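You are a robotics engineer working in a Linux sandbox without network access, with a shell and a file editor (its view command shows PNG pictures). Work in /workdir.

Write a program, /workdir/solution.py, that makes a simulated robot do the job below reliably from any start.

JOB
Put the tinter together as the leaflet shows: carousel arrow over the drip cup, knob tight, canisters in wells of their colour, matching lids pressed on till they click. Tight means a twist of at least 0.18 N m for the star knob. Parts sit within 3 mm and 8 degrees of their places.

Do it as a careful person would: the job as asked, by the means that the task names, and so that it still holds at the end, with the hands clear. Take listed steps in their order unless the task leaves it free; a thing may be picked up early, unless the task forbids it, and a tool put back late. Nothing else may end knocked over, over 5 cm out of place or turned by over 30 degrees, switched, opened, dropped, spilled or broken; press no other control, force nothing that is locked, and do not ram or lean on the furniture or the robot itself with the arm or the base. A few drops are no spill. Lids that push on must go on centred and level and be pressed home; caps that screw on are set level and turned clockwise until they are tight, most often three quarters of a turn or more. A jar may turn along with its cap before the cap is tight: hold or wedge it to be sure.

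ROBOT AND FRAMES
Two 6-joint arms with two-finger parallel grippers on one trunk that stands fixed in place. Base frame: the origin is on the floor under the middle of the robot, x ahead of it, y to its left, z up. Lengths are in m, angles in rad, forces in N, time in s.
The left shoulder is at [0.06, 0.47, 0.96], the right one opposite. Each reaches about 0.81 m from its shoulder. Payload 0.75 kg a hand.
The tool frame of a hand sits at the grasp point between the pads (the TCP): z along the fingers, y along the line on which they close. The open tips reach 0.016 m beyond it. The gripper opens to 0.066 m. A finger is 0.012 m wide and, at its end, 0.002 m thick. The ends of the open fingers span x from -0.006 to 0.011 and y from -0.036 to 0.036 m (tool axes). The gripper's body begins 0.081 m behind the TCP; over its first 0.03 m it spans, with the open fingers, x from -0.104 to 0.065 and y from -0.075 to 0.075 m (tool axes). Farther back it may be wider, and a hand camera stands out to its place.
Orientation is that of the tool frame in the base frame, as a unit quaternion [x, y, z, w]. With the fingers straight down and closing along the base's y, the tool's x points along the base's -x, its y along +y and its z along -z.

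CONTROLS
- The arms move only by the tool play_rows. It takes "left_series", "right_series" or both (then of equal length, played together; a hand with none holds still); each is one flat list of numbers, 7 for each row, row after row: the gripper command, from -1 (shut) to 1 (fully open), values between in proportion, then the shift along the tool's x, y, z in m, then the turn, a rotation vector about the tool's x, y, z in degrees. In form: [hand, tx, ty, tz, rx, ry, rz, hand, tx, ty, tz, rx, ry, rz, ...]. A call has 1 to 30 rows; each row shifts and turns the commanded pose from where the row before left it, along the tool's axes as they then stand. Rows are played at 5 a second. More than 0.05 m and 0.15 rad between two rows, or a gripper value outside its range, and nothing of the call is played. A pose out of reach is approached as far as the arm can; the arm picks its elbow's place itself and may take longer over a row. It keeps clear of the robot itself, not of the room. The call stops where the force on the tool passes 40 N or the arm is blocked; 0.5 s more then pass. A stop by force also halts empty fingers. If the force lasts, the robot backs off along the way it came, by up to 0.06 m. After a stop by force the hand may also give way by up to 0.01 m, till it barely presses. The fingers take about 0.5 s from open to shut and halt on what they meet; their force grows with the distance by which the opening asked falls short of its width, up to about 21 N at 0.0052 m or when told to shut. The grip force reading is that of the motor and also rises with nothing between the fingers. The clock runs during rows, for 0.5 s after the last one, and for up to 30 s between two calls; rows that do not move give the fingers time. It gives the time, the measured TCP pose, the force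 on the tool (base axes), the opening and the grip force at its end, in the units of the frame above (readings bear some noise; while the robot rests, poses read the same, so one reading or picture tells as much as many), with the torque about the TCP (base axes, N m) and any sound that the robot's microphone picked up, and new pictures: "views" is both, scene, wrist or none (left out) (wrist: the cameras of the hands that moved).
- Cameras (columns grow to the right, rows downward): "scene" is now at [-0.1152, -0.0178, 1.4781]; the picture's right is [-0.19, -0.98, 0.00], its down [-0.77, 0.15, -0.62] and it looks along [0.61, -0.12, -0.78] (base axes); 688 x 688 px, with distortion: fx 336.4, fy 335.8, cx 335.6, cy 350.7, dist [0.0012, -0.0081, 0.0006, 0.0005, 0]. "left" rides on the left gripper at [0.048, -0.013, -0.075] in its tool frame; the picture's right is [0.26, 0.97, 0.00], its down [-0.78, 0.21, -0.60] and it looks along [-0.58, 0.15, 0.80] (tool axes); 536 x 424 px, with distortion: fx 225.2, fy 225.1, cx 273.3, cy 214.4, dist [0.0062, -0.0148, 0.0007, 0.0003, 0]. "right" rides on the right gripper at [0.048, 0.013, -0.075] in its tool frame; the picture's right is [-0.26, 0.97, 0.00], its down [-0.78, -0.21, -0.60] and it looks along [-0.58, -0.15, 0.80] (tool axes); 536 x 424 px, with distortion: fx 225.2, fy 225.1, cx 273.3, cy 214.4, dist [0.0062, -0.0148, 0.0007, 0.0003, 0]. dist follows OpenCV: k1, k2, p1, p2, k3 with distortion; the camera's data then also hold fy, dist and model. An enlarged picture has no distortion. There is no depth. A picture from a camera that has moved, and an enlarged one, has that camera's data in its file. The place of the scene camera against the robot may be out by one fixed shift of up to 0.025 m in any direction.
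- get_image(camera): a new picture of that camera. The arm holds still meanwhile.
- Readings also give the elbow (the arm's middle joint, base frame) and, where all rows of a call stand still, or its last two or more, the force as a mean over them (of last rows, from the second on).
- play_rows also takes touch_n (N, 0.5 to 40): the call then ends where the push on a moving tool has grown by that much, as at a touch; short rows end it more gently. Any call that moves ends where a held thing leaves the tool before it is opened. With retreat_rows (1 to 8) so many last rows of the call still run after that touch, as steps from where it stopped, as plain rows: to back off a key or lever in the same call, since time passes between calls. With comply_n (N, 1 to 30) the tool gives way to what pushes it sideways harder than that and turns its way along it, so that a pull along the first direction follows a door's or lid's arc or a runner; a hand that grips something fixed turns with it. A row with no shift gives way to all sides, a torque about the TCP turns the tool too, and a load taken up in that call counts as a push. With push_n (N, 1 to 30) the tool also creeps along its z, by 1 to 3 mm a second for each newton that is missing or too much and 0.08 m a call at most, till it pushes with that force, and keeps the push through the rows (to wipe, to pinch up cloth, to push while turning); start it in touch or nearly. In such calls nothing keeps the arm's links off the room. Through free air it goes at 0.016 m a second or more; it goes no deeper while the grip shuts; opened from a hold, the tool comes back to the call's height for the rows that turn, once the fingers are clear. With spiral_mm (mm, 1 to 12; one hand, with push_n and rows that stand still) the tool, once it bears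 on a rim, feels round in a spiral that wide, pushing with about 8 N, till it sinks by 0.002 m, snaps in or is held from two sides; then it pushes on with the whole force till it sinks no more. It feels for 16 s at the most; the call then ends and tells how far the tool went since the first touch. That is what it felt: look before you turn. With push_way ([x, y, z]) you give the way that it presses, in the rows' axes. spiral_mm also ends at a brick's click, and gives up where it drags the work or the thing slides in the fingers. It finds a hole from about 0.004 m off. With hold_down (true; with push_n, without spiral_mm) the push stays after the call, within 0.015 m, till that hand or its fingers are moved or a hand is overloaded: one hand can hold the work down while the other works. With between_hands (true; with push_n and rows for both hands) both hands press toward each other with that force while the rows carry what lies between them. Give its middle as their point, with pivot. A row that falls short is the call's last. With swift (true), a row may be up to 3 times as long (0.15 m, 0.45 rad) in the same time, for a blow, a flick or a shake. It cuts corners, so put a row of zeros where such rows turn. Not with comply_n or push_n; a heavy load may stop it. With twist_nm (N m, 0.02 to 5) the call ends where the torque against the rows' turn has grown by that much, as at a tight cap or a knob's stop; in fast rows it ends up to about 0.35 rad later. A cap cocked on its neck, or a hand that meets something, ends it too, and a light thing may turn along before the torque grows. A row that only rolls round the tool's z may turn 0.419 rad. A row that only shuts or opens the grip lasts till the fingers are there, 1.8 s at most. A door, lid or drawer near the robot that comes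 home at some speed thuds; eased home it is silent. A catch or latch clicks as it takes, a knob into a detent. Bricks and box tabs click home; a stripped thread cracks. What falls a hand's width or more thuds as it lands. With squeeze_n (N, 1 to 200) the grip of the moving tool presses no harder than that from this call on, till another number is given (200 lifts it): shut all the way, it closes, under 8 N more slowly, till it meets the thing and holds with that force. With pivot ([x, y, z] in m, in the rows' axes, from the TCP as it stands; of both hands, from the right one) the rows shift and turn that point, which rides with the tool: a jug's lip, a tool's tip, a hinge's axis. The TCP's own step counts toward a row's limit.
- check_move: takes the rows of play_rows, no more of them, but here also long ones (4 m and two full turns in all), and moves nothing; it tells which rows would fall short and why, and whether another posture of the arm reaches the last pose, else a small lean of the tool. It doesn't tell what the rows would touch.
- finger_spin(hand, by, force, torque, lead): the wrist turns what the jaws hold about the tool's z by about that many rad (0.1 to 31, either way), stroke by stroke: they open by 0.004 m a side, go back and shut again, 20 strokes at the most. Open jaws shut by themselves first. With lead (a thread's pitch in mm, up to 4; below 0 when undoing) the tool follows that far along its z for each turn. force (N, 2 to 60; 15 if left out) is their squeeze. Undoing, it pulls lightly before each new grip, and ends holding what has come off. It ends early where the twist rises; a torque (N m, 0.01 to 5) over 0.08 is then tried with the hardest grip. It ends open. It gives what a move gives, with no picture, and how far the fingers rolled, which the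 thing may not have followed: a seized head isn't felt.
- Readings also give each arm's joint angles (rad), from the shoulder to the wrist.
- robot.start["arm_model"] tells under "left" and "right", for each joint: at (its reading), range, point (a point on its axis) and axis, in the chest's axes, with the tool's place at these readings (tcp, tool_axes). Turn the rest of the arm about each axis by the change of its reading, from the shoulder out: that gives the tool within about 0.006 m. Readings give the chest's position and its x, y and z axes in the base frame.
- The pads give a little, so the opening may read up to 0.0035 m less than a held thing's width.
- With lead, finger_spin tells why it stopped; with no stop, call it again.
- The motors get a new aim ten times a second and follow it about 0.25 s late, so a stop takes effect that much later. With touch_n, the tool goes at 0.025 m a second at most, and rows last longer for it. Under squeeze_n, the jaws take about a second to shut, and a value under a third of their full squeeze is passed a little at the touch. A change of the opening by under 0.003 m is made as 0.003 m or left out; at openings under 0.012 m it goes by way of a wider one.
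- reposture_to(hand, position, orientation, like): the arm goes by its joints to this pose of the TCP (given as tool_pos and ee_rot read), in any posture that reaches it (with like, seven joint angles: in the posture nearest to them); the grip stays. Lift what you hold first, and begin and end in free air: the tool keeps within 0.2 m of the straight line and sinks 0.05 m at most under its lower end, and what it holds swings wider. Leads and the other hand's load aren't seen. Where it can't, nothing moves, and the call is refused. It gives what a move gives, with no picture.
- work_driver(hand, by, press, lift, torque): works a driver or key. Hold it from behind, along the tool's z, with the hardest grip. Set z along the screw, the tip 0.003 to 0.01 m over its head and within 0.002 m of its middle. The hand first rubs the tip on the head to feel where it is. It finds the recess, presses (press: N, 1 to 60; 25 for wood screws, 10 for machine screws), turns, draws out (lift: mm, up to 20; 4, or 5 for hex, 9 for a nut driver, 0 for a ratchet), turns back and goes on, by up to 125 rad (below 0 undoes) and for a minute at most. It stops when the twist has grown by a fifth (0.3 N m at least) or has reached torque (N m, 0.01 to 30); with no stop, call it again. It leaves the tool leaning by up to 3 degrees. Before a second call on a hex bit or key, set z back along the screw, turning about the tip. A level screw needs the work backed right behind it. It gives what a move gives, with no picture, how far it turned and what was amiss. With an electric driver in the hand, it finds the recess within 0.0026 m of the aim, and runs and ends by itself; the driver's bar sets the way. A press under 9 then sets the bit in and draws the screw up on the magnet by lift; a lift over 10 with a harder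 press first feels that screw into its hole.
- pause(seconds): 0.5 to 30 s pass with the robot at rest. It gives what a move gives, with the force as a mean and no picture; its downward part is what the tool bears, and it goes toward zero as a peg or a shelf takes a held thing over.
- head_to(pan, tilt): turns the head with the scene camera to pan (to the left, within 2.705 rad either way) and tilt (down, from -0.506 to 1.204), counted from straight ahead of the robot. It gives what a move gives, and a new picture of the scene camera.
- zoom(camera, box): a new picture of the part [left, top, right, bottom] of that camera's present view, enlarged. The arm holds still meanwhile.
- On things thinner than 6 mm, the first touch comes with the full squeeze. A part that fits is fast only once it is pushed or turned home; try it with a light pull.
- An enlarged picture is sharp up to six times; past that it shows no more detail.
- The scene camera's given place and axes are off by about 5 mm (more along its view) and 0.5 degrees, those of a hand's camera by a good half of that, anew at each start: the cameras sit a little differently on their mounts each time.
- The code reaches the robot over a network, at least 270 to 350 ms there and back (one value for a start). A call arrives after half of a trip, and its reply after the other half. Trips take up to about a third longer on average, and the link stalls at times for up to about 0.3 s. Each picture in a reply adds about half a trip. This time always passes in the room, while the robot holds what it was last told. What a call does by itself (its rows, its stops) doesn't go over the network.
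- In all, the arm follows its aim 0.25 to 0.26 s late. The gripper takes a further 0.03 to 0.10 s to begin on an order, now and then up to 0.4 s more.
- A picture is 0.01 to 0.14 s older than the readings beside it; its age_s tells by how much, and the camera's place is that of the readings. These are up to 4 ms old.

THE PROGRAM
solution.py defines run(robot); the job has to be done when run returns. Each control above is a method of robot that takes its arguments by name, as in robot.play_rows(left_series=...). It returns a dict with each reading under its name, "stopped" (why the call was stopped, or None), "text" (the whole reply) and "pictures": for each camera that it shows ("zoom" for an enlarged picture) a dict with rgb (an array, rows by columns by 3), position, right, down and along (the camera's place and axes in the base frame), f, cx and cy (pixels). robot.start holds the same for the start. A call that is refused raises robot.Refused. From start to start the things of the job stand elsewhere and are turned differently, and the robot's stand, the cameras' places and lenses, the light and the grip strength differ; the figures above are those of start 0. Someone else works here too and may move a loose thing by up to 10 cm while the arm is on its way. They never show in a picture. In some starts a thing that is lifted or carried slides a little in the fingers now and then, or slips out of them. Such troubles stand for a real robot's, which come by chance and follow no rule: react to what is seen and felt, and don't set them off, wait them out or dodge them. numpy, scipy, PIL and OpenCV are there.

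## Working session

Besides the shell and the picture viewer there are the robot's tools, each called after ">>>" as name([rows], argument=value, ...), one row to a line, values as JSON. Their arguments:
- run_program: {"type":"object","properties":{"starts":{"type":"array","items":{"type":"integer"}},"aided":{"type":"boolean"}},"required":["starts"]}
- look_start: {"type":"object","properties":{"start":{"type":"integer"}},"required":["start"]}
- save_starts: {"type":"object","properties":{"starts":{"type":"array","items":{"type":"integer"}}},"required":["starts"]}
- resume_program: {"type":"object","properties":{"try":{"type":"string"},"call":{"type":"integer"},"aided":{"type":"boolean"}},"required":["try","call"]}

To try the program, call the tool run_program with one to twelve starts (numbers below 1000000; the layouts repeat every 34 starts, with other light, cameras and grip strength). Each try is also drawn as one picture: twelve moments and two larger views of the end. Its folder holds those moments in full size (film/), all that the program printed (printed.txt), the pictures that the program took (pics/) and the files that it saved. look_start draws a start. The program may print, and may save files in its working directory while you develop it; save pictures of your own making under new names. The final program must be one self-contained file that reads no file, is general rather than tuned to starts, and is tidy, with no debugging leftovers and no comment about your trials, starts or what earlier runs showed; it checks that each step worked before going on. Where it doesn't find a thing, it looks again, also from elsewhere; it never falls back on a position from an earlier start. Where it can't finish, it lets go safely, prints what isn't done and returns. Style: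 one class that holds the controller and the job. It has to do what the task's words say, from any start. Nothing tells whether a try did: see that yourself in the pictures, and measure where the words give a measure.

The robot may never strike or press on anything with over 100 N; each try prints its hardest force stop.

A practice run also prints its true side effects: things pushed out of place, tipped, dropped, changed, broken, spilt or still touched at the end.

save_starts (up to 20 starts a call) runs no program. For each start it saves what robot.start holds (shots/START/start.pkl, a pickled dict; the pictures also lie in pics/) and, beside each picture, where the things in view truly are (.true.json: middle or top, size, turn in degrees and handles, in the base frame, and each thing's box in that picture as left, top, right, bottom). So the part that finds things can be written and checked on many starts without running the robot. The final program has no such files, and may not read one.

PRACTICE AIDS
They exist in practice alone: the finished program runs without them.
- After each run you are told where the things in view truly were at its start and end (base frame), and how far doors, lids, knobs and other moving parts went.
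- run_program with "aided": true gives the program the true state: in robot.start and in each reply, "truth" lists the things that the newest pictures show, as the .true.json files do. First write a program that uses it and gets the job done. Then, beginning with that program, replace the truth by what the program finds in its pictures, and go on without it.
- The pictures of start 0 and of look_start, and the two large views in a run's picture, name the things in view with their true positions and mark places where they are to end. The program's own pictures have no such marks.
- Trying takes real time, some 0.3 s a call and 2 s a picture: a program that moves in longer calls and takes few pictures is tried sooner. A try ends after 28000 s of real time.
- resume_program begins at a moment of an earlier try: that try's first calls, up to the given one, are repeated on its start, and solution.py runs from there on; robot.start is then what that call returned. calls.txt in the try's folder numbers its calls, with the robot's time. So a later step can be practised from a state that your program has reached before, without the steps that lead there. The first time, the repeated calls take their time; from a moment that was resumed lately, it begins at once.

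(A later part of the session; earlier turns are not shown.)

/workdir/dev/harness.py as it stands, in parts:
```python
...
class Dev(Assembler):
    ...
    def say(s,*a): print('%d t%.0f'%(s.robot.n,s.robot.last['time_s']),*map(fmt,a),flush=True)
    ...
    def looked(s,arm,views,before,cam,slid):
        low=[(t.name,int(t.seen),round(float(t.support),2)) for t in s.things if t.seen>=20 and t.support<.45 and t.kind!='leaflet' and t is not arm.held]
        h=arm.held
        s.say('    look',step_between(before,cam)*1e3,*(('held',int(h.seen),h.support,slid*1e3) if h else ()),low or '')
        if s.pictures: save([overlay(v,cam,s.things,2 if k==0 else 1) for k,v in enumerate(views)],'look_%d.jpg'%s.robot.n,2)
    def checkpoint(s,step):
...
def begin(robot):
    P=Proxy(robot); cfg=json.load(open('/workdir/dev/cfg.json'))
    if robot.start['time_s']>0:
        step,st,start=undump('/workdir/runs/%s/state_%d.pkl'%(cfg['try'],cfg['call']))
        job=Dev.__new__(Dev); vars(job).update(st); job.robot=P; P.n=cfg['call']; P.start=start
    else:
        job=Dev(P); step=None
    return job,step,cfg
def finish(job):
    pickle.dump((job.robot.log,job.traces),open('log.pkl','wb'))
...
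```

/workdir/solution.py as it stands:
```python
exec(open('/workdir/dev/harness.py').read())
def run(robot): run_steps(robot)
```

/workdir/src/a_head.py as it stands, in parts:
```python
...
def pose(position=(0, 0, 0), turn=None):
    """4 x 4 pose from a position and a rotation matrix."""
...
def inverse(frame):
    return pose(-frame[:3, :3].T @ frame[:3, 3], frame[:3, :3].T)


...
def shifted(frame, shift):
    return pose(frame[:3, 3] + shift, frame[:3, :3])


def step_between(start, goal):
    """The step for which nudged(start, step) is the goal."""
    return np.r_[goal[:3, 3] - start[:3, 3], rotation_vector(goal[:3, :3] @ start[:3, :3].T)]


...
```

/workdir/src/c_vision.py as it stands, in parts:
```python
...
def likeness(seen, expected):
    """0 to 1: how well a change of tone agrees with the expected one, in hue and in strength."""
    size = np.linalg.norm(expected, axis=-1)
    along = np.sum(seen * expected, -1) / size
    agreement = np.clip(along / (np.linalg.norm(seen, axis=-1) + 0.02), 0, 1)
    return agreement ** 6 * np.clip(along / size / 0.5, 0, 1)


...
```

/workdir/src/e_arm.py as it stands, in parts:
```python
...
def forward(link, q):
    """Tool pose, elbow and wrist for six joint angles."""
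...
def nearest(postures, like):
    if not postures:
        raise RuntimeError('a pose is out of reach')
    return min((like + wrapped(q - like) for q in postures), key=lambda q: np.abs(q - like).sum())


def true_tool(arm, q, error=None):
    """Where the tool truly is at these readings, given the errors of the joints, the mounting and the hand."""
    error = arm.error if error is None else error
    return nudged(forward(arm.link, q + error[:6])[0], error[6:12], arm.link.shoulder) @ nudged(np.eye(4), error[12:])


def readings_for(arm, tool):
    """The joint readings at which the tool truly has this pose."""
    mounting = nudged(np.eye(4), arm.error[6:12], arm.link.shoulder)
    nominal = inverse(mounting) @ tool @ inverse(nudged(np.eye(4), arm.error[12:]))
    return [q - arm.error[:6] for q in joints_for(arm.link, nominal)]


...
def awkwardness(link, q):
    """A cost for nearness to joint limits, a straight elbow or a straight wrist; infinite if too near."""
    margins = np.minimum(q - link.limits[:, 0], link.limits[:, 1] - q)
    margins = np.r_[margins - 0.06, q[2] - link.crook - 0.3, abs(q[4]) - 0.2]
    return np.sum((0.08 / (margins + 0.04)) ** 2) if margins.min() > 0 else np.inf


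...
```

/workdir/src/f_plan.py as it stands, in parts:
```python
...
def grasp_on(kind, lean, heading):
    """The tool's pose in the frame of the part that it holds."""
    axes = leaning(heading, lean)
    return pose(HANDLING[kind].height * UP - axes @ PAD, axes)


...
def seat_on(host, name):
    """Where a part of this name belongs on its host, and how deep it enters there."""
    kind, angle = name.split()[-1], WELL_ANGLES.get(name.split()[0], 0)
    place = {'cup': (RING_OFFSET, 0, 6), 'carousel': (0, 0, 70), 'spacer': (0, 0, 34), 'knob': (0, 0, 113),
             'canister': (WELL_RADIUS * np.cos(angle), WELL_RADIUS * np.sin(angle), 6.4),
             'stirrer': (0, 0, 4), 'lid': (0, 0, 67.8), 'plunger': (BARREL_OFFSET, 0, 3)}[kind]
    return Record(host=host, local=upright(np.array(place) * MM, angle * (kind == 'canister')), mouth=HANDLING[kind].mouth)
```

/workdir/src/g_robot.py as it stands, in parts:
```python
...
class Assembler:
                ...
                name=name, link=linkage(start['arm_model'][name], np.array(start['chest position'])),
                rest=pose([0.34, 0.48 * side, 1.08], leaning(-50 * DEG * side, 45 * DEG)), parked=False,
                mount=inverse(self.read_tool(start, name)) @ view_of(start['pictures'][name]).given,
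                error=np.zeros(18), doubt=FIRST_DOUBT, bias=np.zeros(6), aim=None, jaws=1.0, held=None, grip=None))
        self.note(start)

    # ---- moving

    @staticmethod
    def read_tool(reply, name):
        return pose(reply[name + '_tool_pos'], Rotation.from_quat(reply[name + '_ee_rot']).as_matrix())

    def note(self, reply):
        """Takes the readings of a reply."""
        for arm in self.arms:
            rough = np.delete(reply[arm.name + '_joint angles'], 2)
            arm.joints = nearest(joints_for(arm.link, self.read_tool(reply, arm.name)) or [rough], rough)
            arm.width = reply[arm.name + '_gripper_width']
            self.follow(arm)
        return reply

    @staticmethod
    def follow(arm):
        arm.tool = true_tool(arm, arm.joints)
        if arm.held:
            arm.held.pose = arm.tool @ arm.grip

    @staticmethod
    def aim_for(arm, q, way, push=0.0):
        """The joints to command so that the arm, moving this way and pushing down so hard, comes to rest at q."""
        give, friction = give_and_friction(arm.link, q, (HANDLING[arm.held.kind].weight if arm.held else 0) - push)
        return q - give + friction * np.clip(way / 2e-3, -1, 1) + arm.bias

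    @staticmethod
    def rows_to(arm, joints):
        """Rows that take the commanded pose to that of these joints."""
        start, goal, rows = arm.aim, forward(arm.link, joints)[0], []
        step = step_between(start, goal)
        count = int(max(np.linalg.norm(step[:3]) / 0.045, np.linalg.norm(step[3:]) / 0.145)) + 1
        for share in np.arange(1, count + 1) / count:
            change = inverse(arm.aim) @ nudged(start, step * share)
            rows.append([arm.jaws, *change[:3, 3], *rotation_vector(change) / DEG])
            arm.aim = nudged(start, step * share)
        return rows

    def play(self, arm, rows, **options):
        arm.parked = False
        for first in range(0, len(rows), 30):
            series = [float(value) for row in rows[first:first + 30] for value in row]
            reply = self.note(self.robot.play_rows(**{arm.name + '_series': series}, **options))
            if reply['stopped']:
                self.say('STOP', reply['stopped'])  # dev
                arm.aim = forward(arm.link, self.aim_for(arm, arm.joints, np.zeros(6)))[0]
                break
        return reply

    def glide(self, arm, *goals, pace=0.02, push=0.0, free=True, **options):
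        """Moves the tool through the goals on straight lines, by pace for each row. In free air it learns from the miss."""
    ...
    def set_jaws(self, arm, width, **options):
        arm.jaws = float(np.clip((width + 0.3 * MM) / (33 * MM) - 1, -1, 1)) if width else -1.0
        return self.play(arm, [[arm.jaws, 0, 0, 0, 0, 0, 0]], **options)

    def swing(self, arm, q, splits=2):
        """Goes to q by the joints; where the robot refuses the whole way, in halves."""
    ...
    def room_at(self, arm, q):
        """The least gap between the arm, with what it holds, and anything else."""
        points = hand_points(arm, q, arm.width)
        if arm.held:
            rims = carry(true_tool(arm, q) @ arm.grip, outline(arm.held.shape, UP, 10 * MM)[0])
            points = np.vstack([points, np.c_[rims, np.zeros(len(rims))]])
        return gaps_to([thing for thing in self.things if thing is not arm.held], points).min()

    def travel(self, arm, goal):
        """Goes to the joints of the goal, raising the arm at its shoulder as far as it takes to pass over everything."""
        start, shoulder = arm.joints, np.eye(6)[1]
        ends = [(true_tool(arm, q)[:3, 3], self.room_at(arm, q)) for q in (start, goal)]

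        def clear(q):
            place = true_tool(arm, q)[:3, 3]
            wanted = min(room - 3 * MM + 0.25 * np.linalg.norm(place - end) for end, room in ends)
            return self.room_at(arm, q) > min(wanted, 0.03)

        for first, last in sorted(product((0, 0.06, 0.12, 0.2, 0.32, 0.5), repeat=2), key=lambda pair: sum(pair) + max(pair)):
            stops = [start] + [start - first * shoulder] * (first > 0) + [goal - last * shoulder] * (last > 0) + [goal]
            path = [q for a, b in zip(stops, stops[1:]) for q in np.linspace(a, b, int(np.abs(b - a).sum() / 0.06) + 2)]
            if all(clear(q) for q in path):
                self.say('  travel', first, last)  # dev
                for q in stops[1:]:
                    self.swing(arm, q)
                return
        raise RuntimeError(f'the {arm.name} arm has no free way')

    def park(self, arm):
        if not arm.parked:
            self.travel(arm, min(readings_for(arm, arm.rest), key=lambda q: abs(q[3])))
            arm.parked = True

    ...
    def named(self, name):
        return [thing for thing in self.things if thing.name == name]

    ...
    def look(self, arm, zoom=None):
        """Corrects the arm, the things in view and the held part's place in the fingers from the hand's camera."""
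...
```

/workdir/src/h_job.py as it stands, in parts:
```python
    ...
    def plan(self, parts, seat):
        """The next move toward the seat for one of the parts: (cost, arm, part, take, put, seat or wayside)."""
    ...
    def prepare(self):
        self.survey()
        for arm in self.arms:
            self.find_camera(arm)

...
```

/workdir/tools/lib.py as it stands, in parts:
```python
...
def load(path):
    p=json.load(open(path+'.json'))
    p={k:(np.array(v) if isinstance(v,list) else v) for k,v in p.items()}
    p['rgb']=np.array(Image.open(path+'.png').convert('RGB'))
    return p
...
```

>>> run_program(starts=[105])

```text
start 105: the program ran to its end; ended at 37 s after 19 calls; force stops 0; side effects: ct cup is still touched; picture: runs/010_start105/film.png
truly, at the start (base frame, m): drip cup middle [0.382, 0.379, 0.756], turned -105.0 degrees; tinter carousel middle [0.564, 0.251, 0.757], turned -89.0 degrees; brass spacer middle [0.506, 0.408, 0.744], turned -94.0 degrees; red tint canister middle [0.362, -0.301, 0.777], turned 12.0 degrees; tint stirrer middle [0.643, -0.166, 0.794], turned -31.0 degrees; pump plunger middle [0.743, -0.211, 0.799], turned -96.0 degrees; yellow tint canister middle [0.338, -0.035, 0.777], turned 38.0 degrees; tint stirrer middle [0.607, -0.235, 0.794], turned -16.0 degrees; pump plunger middle [0.737, -0.261, 0.799], turned -96.0 degrees; blue tint canister middle [0.418, -0.418, 0.777], turned 6.0 degrees; tint stirrer middle [0.656, -0.324, 0.794], turned -13.0 degrees; pump plunger middle [0.732, -0.311, 0.799], turned -96.0 degrees; green tint canister middle [0.44, -0.16, 0.777], turned -34.0 degrees; tint stirrer middle [0.602, -0.397, 0.794], turned 31.0 degrees; pump plunger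 middle [0.726, -0.361, 0.799], turned -96.0 degrees; star knob middle [0.57, 0.436, 0.754], turned -72.0 degrees
truly, at the end (base frame, m): drip cup middle [0.383, 0.379, 0.801], turned -105.0 degrees; tinter carousel middle [0.564, 0.251, 0.757], turned -89.0 degrees; brass spacer middle [0.506, 0.408, 0.744], turned -94.0 degrees; red tint canister middle [0.362, -0.301, 0.777], turned 12.0 degrees; tint stirrer middle [0.643, -0.166, 0.794], turned -31.0 degrees; pump plunger middle [0.743, -0.211, 0.799], turned -96.0 degrees; yellow tint canister middle [0.338, -0.035, 0.777], turned 38.0 degrees; tint stirrer middle [0.607, -0.235, 0.794], turned -16.0 degrees; pump plunger middle [0.737, -0.261, 0.799], turned -96.0 degrees; blue tint canister middle [0.418, -0.418, 0.777], turned 6.0 degrees; tint stirrer middle [0.656, -0.324, 0.794], turned -13.0 degrees; pump plunger middle [0.732, -0.311, 0.799], turned -96.0 degrees; green tint canister middle [0.44, -0.16, 0.777], turned -34.0 degrees; tint stirrer middle [0.602, -0.397, 0.794], turned 31.0 degrees; pump plunger middle [0.726, -0.361, 0.799], turned -96.0 degrees; star knob middle [0.57, 0.436, 0.754], turned -72.0 degrees
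0 t0   travel 0 0
1 t3   travel 0 0
6 t5 mount left [6.1 -0.3 -1.9 -1.4 0.4 -1.3] 0.63
7 t5     look [13.7 6.0 -1.5 24.6 -13.0 -25.8] 
8 t5 mount right [-0.8 1.1 0.2 1.5 -0.7 0.4] 0.54
9 t5     look [19.1 -5.5 9.9 62.9 -61.6 -17.2] 
9 t5 == checkpoint 0
9 t5 cup left lean/heading [20.0 10.0] 340.00 cost 1.17 1.69 final
9 t5   travel 0 0
12 t27     look [4.3 5.4 4.5 10.8 11.0 11.5] 
14 t29     look [0.1 0.2 -0.2 -0.1 0.5 0.6] 
16 t34   width 44.5 miss [2.3 -1.2 0.5 -4.6 -9.7 -2.3]
17 t34     look [0.0 0.2 0.0 -0.2 0.1 1.2] held 117 0.97 [0.4 0.4 -0.1 3.3 -4.3 -0.1] 
19 t36     look [0.2 -0.2 0.1 -0.0 -0.1 -1.1] held 118 0.94 [0.0 -0.0 0.0 0.1 0.2 -0.0] 
Traceback (most recent call last):
  File "<string>", line 58, in run_steps
  File "all.py", line 1213, in fit_part
    self.put(arm, part, stop, 0 if HANDLING[part.kind].period else put[2] - take[2], put[3:])
    ~~~~~~~~^^^^^^^^^^^^^^^^^^^^^^^^^^^^^^^^^^^^^^^^^^^^^^^^^^^^^^^^^^^^^^^^^^^^^^^^^^^^^^^^^
  File "all.py", line 1185, in put
    self.travel(arm, nearest(readings_for(arm, over(seat.mouth + HOVER)), joints))
    ~~~~~~~~~~~^^^^^^^^^^^^^^^^^^^^^^^^^^^^^^^^^^^^^^^^^^^^^^^^^^^^^^^^^^^^^^^^^^^
  File "all.py", line 1018, in travel
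    raise RuntimeError(f'the {arm.name} arm has no free way')
RuntimeError: the left arm has no free way
```

```bash
cd /workdir/runs/010_start105 && python /workdir/tools/mont.py /workdir/pics/t.png 2 0.5 look_7.jpg look_12.jpg look_14.jpg look_19.jpg 2>&1 | tail -1; cat /workdir/tools/mont.py; cat calls.txt
```

```text
import sys
from PIL import Image, ImageDraw
out=sys.argv[1]; cols=int(sys.argv[2]); sc=float(sys.argv[3]); fs=sys.argv[4:]
ims=[Image.open(f).convert('RGB') for f in fs]
ims=[i.resize((int(i.width*sc),int(i.height*sc)),Image.LANCZOS) for i in ims]
w=max(i.width for i in ims); h=max(i.height for i in ims)
rows=(len(ims)+cols-1)//cols
W=Image.new('RGB',(w*cols,h*rows))
for k,i in enumerate(ims):
    ImageDraw.Draw(i).text((2,2),fs[k].split('/')[-1][:-4],fill=(255,255,0))
    W.paste(i,((k%cols)*w,(k//cols)*h))
W.save(out)
1 2.7 s reposture_to
2 5.4 s reposture_to
3 5.9 s zoom
4 6.5 s zoom
5 7.0 s zoom
6 18.7 s get_image
7 19.3 s get_image
8 20.2 s get_image
9 20.8 s get_image
10 25.5 s reposture_to
11 26.8 s play_rows
12 27.2 s get_image
13 29.1 s play_rows
14 29.5 s get_image
15 31.7 s play_rows
16 33.6 s play_rows
17 34.1 s get_image
18 36.3 s play_rows
19 36.7 s get_image
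```

View /workdir/pics/t.png

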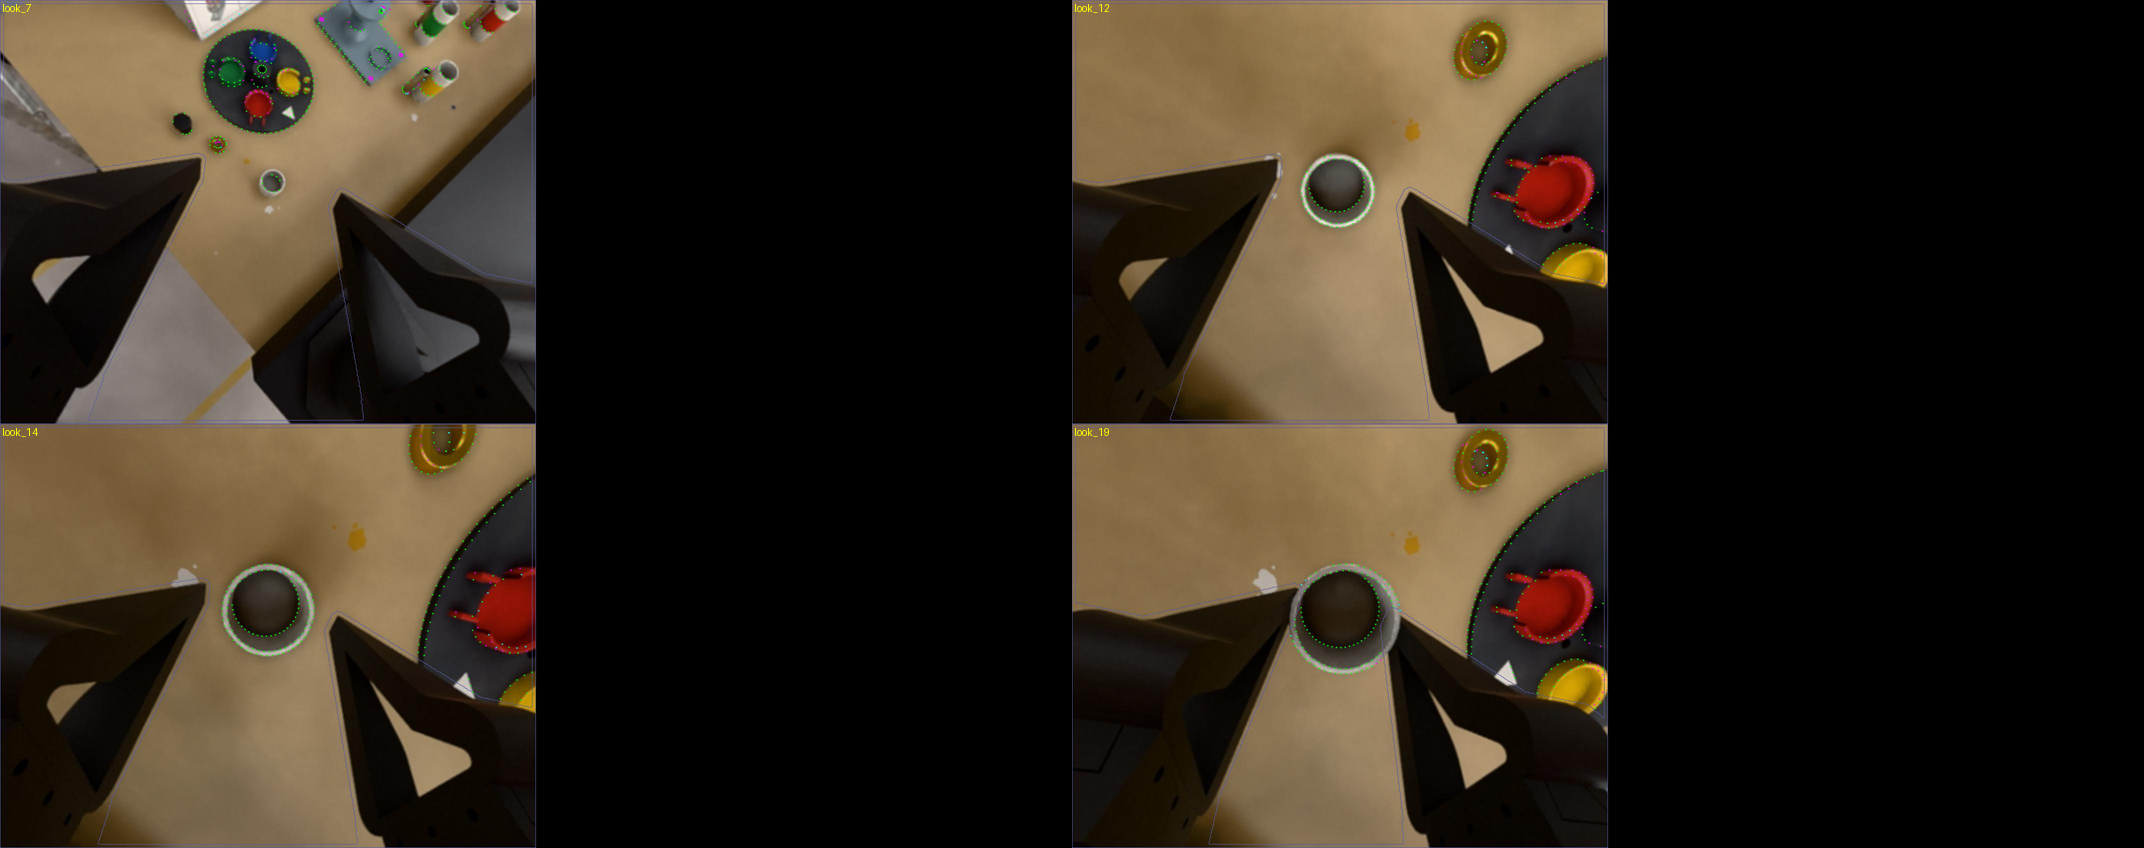

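```bash
cd /workdir && python - <<'E'
s=open('src/g_robot.py').read()
i=s.index('    def travel('); j=s.index('    def park(')
s=s[:i]+'''    @staticmethod
    def raised(arm, q, height):
        """Joints with the tool this much higher: straight up where the arm reaches, else by lifting its shoulder."""
        for lift in np.linspace(0, height / 0.6, 5):
            tool = true_tool(arm, q - lift * np.eye(6)[1])
            postures = readings_for(arm, pose(true_tool(arm, q)[:3, 3] + height * UP, tool[:3, :3]))
            if postures and awkwardness(arm.link, nearest(postures, q)) < np.inf and np.abs(nearest(postures, q) - q).max() < 1:
                return nearest(postures, q)
        return q - height / 0.6 * np.eye(6)[1]

    def travel(self, arm, goal):
        """Goes to the joints of the goal, by way of raised places where that is needed to pass over everything."""
        start = arm.joints
        ends = [(true_tool(arm, q)[:2, 3], self.room_at(arm, q)) for q in (start, goal)]

        def clear(q):
            place = true_tool(arm, q)[:2, 3]
            wanted = min(0.75 * room - MM + 0.25 * max(np.linalg.norm(place - end) - 0.02, 0) for end, room in ends)
            return self.room_at(arm, q) > min(wanted, 0.028)

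        for first, last in sorted(product((0, 0.04, 0.08, 0.13, 0.2, 0.3), repeat=2), key=lambda pair: sum(pair) + max(pair)):
            stops = [start] + [self.raised(arm, q, height) for q, height in ((start, first), (goal, last)) if height] + [goal]
            path = [q for a, b in zip(stops, stops[1:]) for q in np.linspace(a, b, int(np.abs(b - a).sum() / 0.06) + 2)]
            if all(clear(q) for q in path):
                self.say('  travel', first, last)  # dev
                for q in stops[1:]:
                    self.swing(arm, q)
                return
        raise RuntimeError(f'the {arm.name} arm has no free way')

'''+s[j:]
open('src/g_robot.py','w').write(s)
s=open('dev/harness.py').read()
s=s.replace("'look_%d.jpg'%s.robot.n,2)","'look_%d.jpg'%s.robot.n,len(views))")
open('dev/harness.py','w').write(s)
E
echo '{"until":3}' > dev/cfg.json
```

```text
(no output)
```

>>> run_program(starts=[105])

```text
start 105: the program ran to its end; ended at 156 s after 89 calls; force stops 0; side effects: none; picture: runs/011_start105/film.png
truly, at the start (base frame, m): drip cup middle [0.382, 0.379, 0.756], turned -105.0 degrees; tinter carousel middle [0.564, 0.251, 0.757], turned -89.0 degrees; brass spacer middle [0.506, 0.408, 0.744], turned -94.0 degrees; red tint canister middle [0.362, -0.301, 0.777], turned 12.0 degrees; tint stirrer middle [0.643, -0.166, 0.794], turned -31.0 degrees; pump plunger middle [0.743, -0.211, 0.799], turned -96.0 degrees; yellow tint canister middle [0.338, -0.035, 0.777], turned 38.0 degrees; tint stirrer middle [0.607, -0.235, 0.794], turned -16.0 degrees; pump plunger middle [0.737, -0.261, 0.799], turned -96.0 degrees; blue tint canister middle [0.418, -0.418, 0.777], turned 6.0 degrees; tint stirrer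 middle [0.656, -0.324, 0.794], turned -13.0 degrees; pump plunger middle [0.732, -0.311, 0.799], turned -96.0 degrees; green tint canister middle [0.44, -0.16, 0.777], turned -34.0 degrees; tint stirrer middle [0.602, -0.397, 0.794], turned 31.0 degrees; pump plunger middle [0.726, -0.361, 0.799], turned -96.0 degrees; star knob middle [0.57, 0.436, 0.754], turned -72.0 degrees
truly, at the end (base frame, m): drip cup middle [0.45, -0.011, 0.764], turned -172.0 degrees; tinter carousel middle [0.564, 0.25, 0.757], turned -89.0 degrees; brass spacer middle [0.71, -0.192, 0.744], turned -180.0 degrees; red tint canister middle [0.362, -0.301, 0.777], turned 12.0 degrees; tint stirrer middle [0.643, -0.166, 0.794], turned -31.0 degrees; pump plunger middle [0.744, -0.212, 0.799], turned -97.0 degrees; yellow tint canister middle [0.338, -0.035, 0.777], turned 38.0 degrees; tint stirrer middle [0.607, -0.235, 0.794], turned -16.0 degrees; pump plunger middle [0.738, -0.261, 0.799], turned -97.0 degrees; blue tint canister middle [0.418, -0.418, 0.777], turned 6.0 degrees; tint stirrer middle [0.656, -0.324, 0.794], turned -13.0 degrees; pump plunger middle [0.732, -0.311, 0.799], turned -97.0 degrees; green tint canister middle [0.44, -0.16, 0.777], turned -34.0 degrees; tint stirrer middle [0.602, -0.397, 0.794], turned 31.0 degrees; pump plunger middle [0.726, -0.361, 0.799], turned -97.0 degrees; star knob middle [0.57, 0.436, 0.754], turned -72.0 degrees
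  look [-0.0 -0.1 0.0 -0.3 0.4 0.9] held 408 0.02 [-0.3 0.4 -0.2 -1.8 -0.6 16.6] 
42 t68   travel 0.08 0.04
46 t76     look [0.2 0.3 -0.1 -0.8 -0.2 -0.4] held 408 0.02 [0.4 -0.8 -0.2 3.2 2.4 14.7] 
48 t78     look [-0.1 -0.1 0.0 -0.5 -0.1 -0.2] held 405 0.02 [0.0 0.2 -0.1 5.3 2.3 41.8] 
48 t78   above [0.8 -2.1 68.9 -3.1 -9.0 37.0]
49 t84   down [8.1 -10.3 32.9 -53.1 -40.7 4.6]
50 t84     look [-0.4 -0.2 -0.2 -2.0 -1.6 -0.9] held 409 0.01 [-0.2 0.6 -0.4 9.1 1.7 -15.0] 
50 t84   seen [7.8 -10.1 32.3 -46.3 -40.2 -11.4]
52 t92   down [9.6 -9.0 32.6 -52.5 -45.2 9.2]
53 t92     look [-0.1 -0.1 0.0 0.4 -0.2 0.1] held 407 0.01 [-0.2 0.2 0.1 -1.8 0.6 9.0] 
53 t92   seen [9.3 -8.8 32.7 -53.7 -45.0 18.4]
55 t99   down [9.5 -8.7 32.7 -52.4 -47.0 9.8]
56 t99     look [-0.1 -0.1 -0.1 -0.1 -0.6 -0.2] held 408 0.02 [-0.1 0.3 0.6 -5.5 -2.7 8.8] 
56 t99   seen [9.4 -8.5 33.2 -57.9 -50.5 18.4]
58 t107   down [7.2 -9.4 32.8 -49.0 -40.8 7.3]
59 t107     look [-0.1 -0.1 0.1 -0.0 -0.3 0.4] held 413 0.01 [0.2 -0.4 -0.1 3.6 -0.3 -17.6] 
59 t107   seen [7.4 -9.9 32.9 -45.8 -40.9 -10.0]
61 t115   down [8.3 -9.7 32.8 -49.5 -42.9 8.4]
62 t115     look [-0.2 -0.0 0.1 -0.0 -0.1 -0.1] held 409 0.01 [0.0 -0.2 -0.2 0.5 -1.3 -22.2] 
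62 t115   seen [8.1 -9.9 32.7 -49.6 -43.7 -14.0]
66 t121     look [0.5 -0.5 0.3 1.8 1.5 -1.5] [('carousel', 412, 0.01)]
66 t121   left [9.9 -10.4 44.7 -50.2 -49.4 -6.7]
66 t121 == checkpoint 2
66 t121 spacer left lean/heading [40.0 30.0] 340.00 cost 1.71 2.01 final
66 t121   travel 0.04 0.04
71 t131     look [-0.2 0.9 0.7 -0.3 0.8 -0.0] 
73 t132     look [-0.0 -0.2 0.2 0.6 -0.5 -0.1] 
75 t136   width 28.6 miss [2.0 -1.1 1.2 7.2 -0.9 -4.3]
76 t136     look [-0.1 0.0 0.2 0.2 -0.4 0.1] held 62 0.44 [0.1 -0.2 0.0 0.6 -0.4 0.0] 
78 t139     look [0.0 -0.1 -0.0 -0.2 -0.1 -0.1] held 57 0.58 [0.0 0.1 -0.0 1.5 -0.9 -0.0] 
78 t139   travel 0.04 0.04
82 t145     look [0.1 0.6 -1.5 -3.3 2.2 3.5] held 58 0.10 [1.4 -0.5 0.3 -0.7 -2.0 0.1] [('carousel', 295, 0.02)]
84 t147     look [-0.7 -0.1 -0.5 1.0 0.9 -1.9] held 58 0.14 [0.1 -0.0 0.0 -0.1 -0.2 0.0] [('carousel', 308, 0.02)]
84 t147   above [-0.4 -1.4 31.9 1.1 -2.4 -0.5]
85 t151   down [1.3 0.3 -4.5 3.1 2.7 1.7]
86 t151     look [0.0 -0.2 0.3 0.3 -0.3 0.9] held 46 0.09 [-0.2 0.0 -0.0 0.0 0.1 -0.0] [('carousel', 402, 0.02)]
86 t151   seen [1.0 0.1 -4.2 3.4 2.4 3.9]
89 t155     look [-0.3 -0.1 0.4 -1.5 -1.1 -0.4] [('carousel', 355, 0.02), ('spacer', 46, 0.0)]
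89 t155   left [0.9 0.5 -6.5 3.4 2.4 4.6]
89 t155 == checkpoint 3
```

```bash
cd /workdir/runs/011_start105 && head -42 printed.txt | tail -36; python /workdir/tools/mont.py /workdir/pics/t.png 3 0.6 look_23.jpg look_25.jpg look_27.jpg look_30.jpg look_37.jpg look_40.jpg 2>&1 | tail -1; ls look*
```

```text
9 t5 == checkpoint 0
9 t5 cup left lean/heading [20.0 10.0] 340.00 cost 1.17 1.69 final
9 t5   travel 0 0
12 t25     look [4.1 5.7 3.8 10.6 14.0 7.5] 
14 t28     look [-0.1 0.2 -0.2 -0.5 0.2 0.9] 
16 t32   width 44.5 miss [1.8 -0.3 -0.0 -2.8 -7.8 4.8]
17 t32     look [0.0 -0.0 0.0 -0.0 -0.1 0.0] held 119 0.96 [0.4 0.4 -0.0 -0.1 -0.7 -0.0] 
19 t35     look [0.2 -0.0 0.2 0.6 -0.7 -0.3] held 119 0.90 [-0.0 -0.0 0.0 0.6 -1.3 -0.0] 
19 t35   travel 0.04 0.04
23 t41     look [-0.0 0.3 -2.2 -2.4 3.3 0.0] held 116 0.96 [-0.1 -0.0 0.0 2.0 -1.6 0.1] [('base', 66, 0.23)]
25 t43     look [-0.3 -0.2 0.2 0.3 -0.3 0.3] held 118 0.98 [0.0 0.0 0.0 0.8 -0.8 0.0] [('base', 67, 0.21), ('yellow canister', 62, 0.44)]
25 t43   above [0.6 -0.1 16.3 -0.6 -3.3 4.8]
26 t46   down [-0.3 -0.3 1.5 3.2 -0.3 -3.3]
27 t46     look [0.2 -0.0 0.0 -0.3 -0.0 -0.0] held 113 1.00 [0.0 -0.0 -0.1 0.4 -1.6 0.1] [('base', 63, 0.27), ('yellow canister', 47, 0.43)]
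27 t46   seen [0.0 -0.5 1.4 3.4 -1.8 -3.0]
30 t50     look [0.1 -0.2 -0.7 -0.5 0.9 -0.3] [('base', 100, 0.19)]
30 t50   left [0.2 -1.0 -1.7 -2.9 -2.2 8.4]
30 t50 == checkpoint 1
30 t50 carousel left lean/heading [30.0 300.0] 300.00 cost 1.01 1.53 final
30 t50   travel 0.04 0.04
35 t59     look [0.3 -0.3 0.9 0.4 -3.7 -0.8] 
37 t61     look [0.2 0.5 0.2 -0.4 0.3 -0.7] 
39 t66   width 35.8 miss [0.1 -0.6 -1.2 -3.1 1.8 -5.0]
40 t66     look [0.0 0.0 0.0 0.0 0.0 0.0] held 484 0.69 [0.2 -0.5 -0.0 -0.2 0.4 -2.5] 
41 t68 STOP stopped in row 5 (left hand): the held thing left the tool; the commanded pose is now the measured one
42 t68     look [-0.0 -0.1 0.0 -0.3 0.4 0.9] held 408 0.02 [-0.3 0.4 -0.2 -1.8 -0.6 16.6] 
42 t68   travel 0.08 0.04
46 t76     look [0.2 0.3 -0.1 -0.8 -0.2 -0.4] held 408 0.02 [0.4 -0.8 -0.2 3.2 2.4 14.7] 
48 t78     look [-0.1 -0.1 0.0 -0.5 -0.1 -0.2] held 405 0.02 [0.0 0.2 -0.1 5.3 2.3 41.8] 
48 t78   above [0.8 -2.1 68.9 -3.1 -9.0 37.0]
49 t84   down [8.1 -10.3 32.9 -53.1 -40.7 4.6]
50 t84     look [-0.4 -0.2 -0.2 -2.0 -1.6 -0.9] held 409 0.01 [-0.2 0.6 -0.4 9.1 1.7 -15.0] 
50 t84   seen [7.8 -10.1 32.3 -46.3 -40.2 -11.4]
52 t92   down [9.6 -9.0 32.6 -52.5 -45.2 9.2]
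53 t92     look [-0.1 -0.1 0.0 0.4 -0.2 0.1] held 407 0.01 [-0.2 0.2 0.1 -1.8 0.6 9.0] 
53 t92   seen [9.3 -8.8 32.7 -53.7 -45.0 18.4]
look_12.jpg
look_14.jpg
look_17.jpg
look_19.jpg
look_23.jpg
look_25.jpg
look_27.jpg
look_30.jpg
look_35.jpg
look_37.jpg
look_40.jpg
look_42.jpg
look_46.jpg
look_48.jpg
look_50.jpg
look_53.jpg
look_56.jpg
look_59.jpg
look_62.jpg
look_66.jpg
look_7.jpg
look_71.jpg
look_73.jpg
look_76.jpg
look_78.jpg
look_82.jpg
look_84.jpg
look_86.jpg
look_89.jpg
look_9.jpg
```

```bash
cd /workdir/runs/011_start105 && python /workdir/tools/mont.py /workdir/pics/t.png 2 0.75 look_25.jpg look_30.jpg look_40.jpg look_42.jpg; python - <<'E'
import pickle
L,T=pickle.load(open('log.pkl','rb'))
for n,k,a,r in L:
    if n in(16,18,39,41,75,77): print(n,k,r['time_s'],r['left_tool_pos'],r['left_gripper_width'],r['left_grasp_force'],r['left_contact_force'],r['text'][-200:] if n==41 else '')
E
```

```text
16 play_rows 32.0 [0.3788, 0.3744, 0.7689] 0.0445 27.0 [-0.2, -0.5, 4.8] 
18 play_rows 34.6 [0.3783, 0.3748, 0.8136] 0.0445 26.8 [-0.2, 0.5, -2.3] 
39 play_rows 65.6 [0.5616, 0.2576, 0.7717] 0.0358 26.8 [-3.3, 1.2, 1.6] 
41 play_rows 68.1 [0.5625, 0.257, 0.819] 0.0 20.9 [-1.3, 0.1, -2.2] ]
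chest axes: [[1.0, 0.0, 0.0], [0.0, 1.0, 0.0], [0.0, 0.0, 1.0]]
head pan, tilt: [-0.023, 1.018]
stopped in row 5 (left hand): the held thing left the tool; the commanded pose is now the measured one
75 play_rows 136.4 [0.5037, 0.4002, 0.753] 0.0286 26.9 [-3.1, 0.3, 7.6] 
77 play_rows 138.9 [0.5035, 0.401, 0.7952] 0.0286 27.3 [2.4, -1.3, -2.1] 
```

View /workdir/pics/t.png

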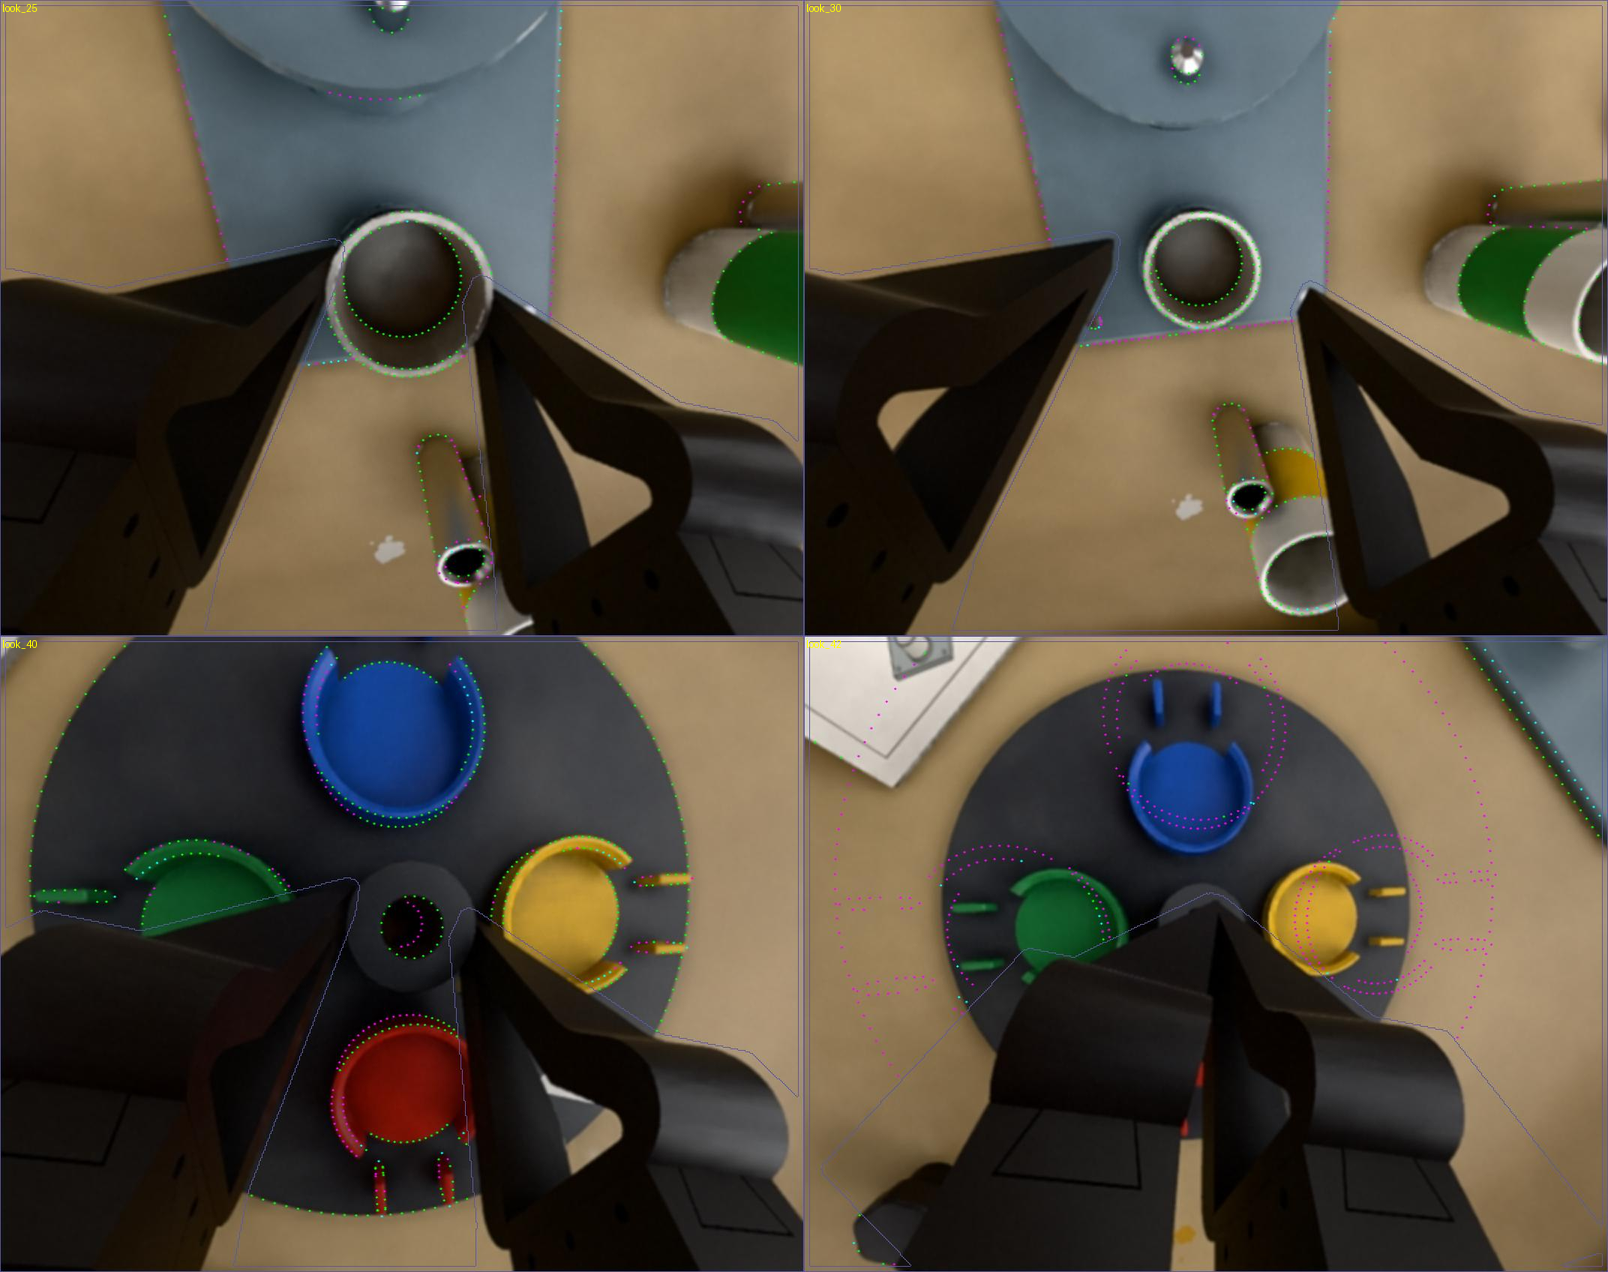

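```bash
cd /workdir && python - <<'E'
s=open('src/c_vision.py').read()
s=s.replace('''    """0 to 1: how well a change of tone agrees with the expected one, in hue and in strength."""
''','''    """0 to 1: how well a change of tone agrees with the expected one; shadows make brightness count for less."""
    seen, expected = (change - 0.6 * change.mean(-1, keepdims=True) for change in (seen, expected))
''').replace("np.linalg.norm(seen, axis=-1) + 0.02","np.linalg.norm(seen, axis=-1) + 0.01")
open('src/c_vision.py','w').write(s)
s=open('src/g_robot.py').read()
s=s.replace("""                arm.aim = forward(arm.link, self.aim_for(arm, arm.joints, np.zeros(6)))[0]
                break""","""                arm.aim = self.read_tool(reply, arm.name)
                break""").replace("arm.aim = forward(arm.link, self.aim_for(arm, arm.joints, np.zeros(6)))[0]","arm.aim = self.read_tool(reply, arm.name)")
open('src/g_robot.py','w').write(s)
E
cat > solution.py <<'E'
exec(open('/workdir/dev/harness.py').read())
def run(robot):
    job,step,cfg=begin(robot); job.prepare(); part=job.named('carousel')[0]; arm=job.arms[0]
    take,put,arm,part,stop=job.plan([part],seat_on(job.named('base')[0],'carousel'))
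    g=lambda h=0: shifted(part.pose@grasp_on('carousel',*take[1:3]),h*UP)
    job.travel(arm,nearest(readings_for(arm,g(LIFT)),take[3:]))
    for k in range(2):
        job.set_jaws(arm,.052); job.look(arm); job.glide(arm,g(.022)); job.look(arm); job.glide(arm,g(.008),g(),pace=.008)
        r=job.set_jaws(arm,0,squeeze_n=200); t0=arm.tool; job.say('width',arm.width*1e3,step_between(g(),t0)*1e3)
        arm.held=part; arm.grip=inverse(t0)@part.pose
        for h in (3,6,9,14,22,35,45):
            r=job.glide(arm,shifted(t0,h*MM*UP),pace=.008,free=False); job.say(h,(arm.tool[2,3]-t0[2,3])*1e3,'w',arm.width*1e3,r['left_grasp_force'],r['left_contact_force'])
            if r['stopped']: break
            job.look(arm)
        if not r['stopped']: job.glide(arm,t0,pace=.008,free=False)
        else: part.pose=t0@arm.grip
        arm.held=None; job.set_jaws(arm,.052); job.glide(arm,g(LIFT))
    finish(job)
E
```

```text
(no output)
```

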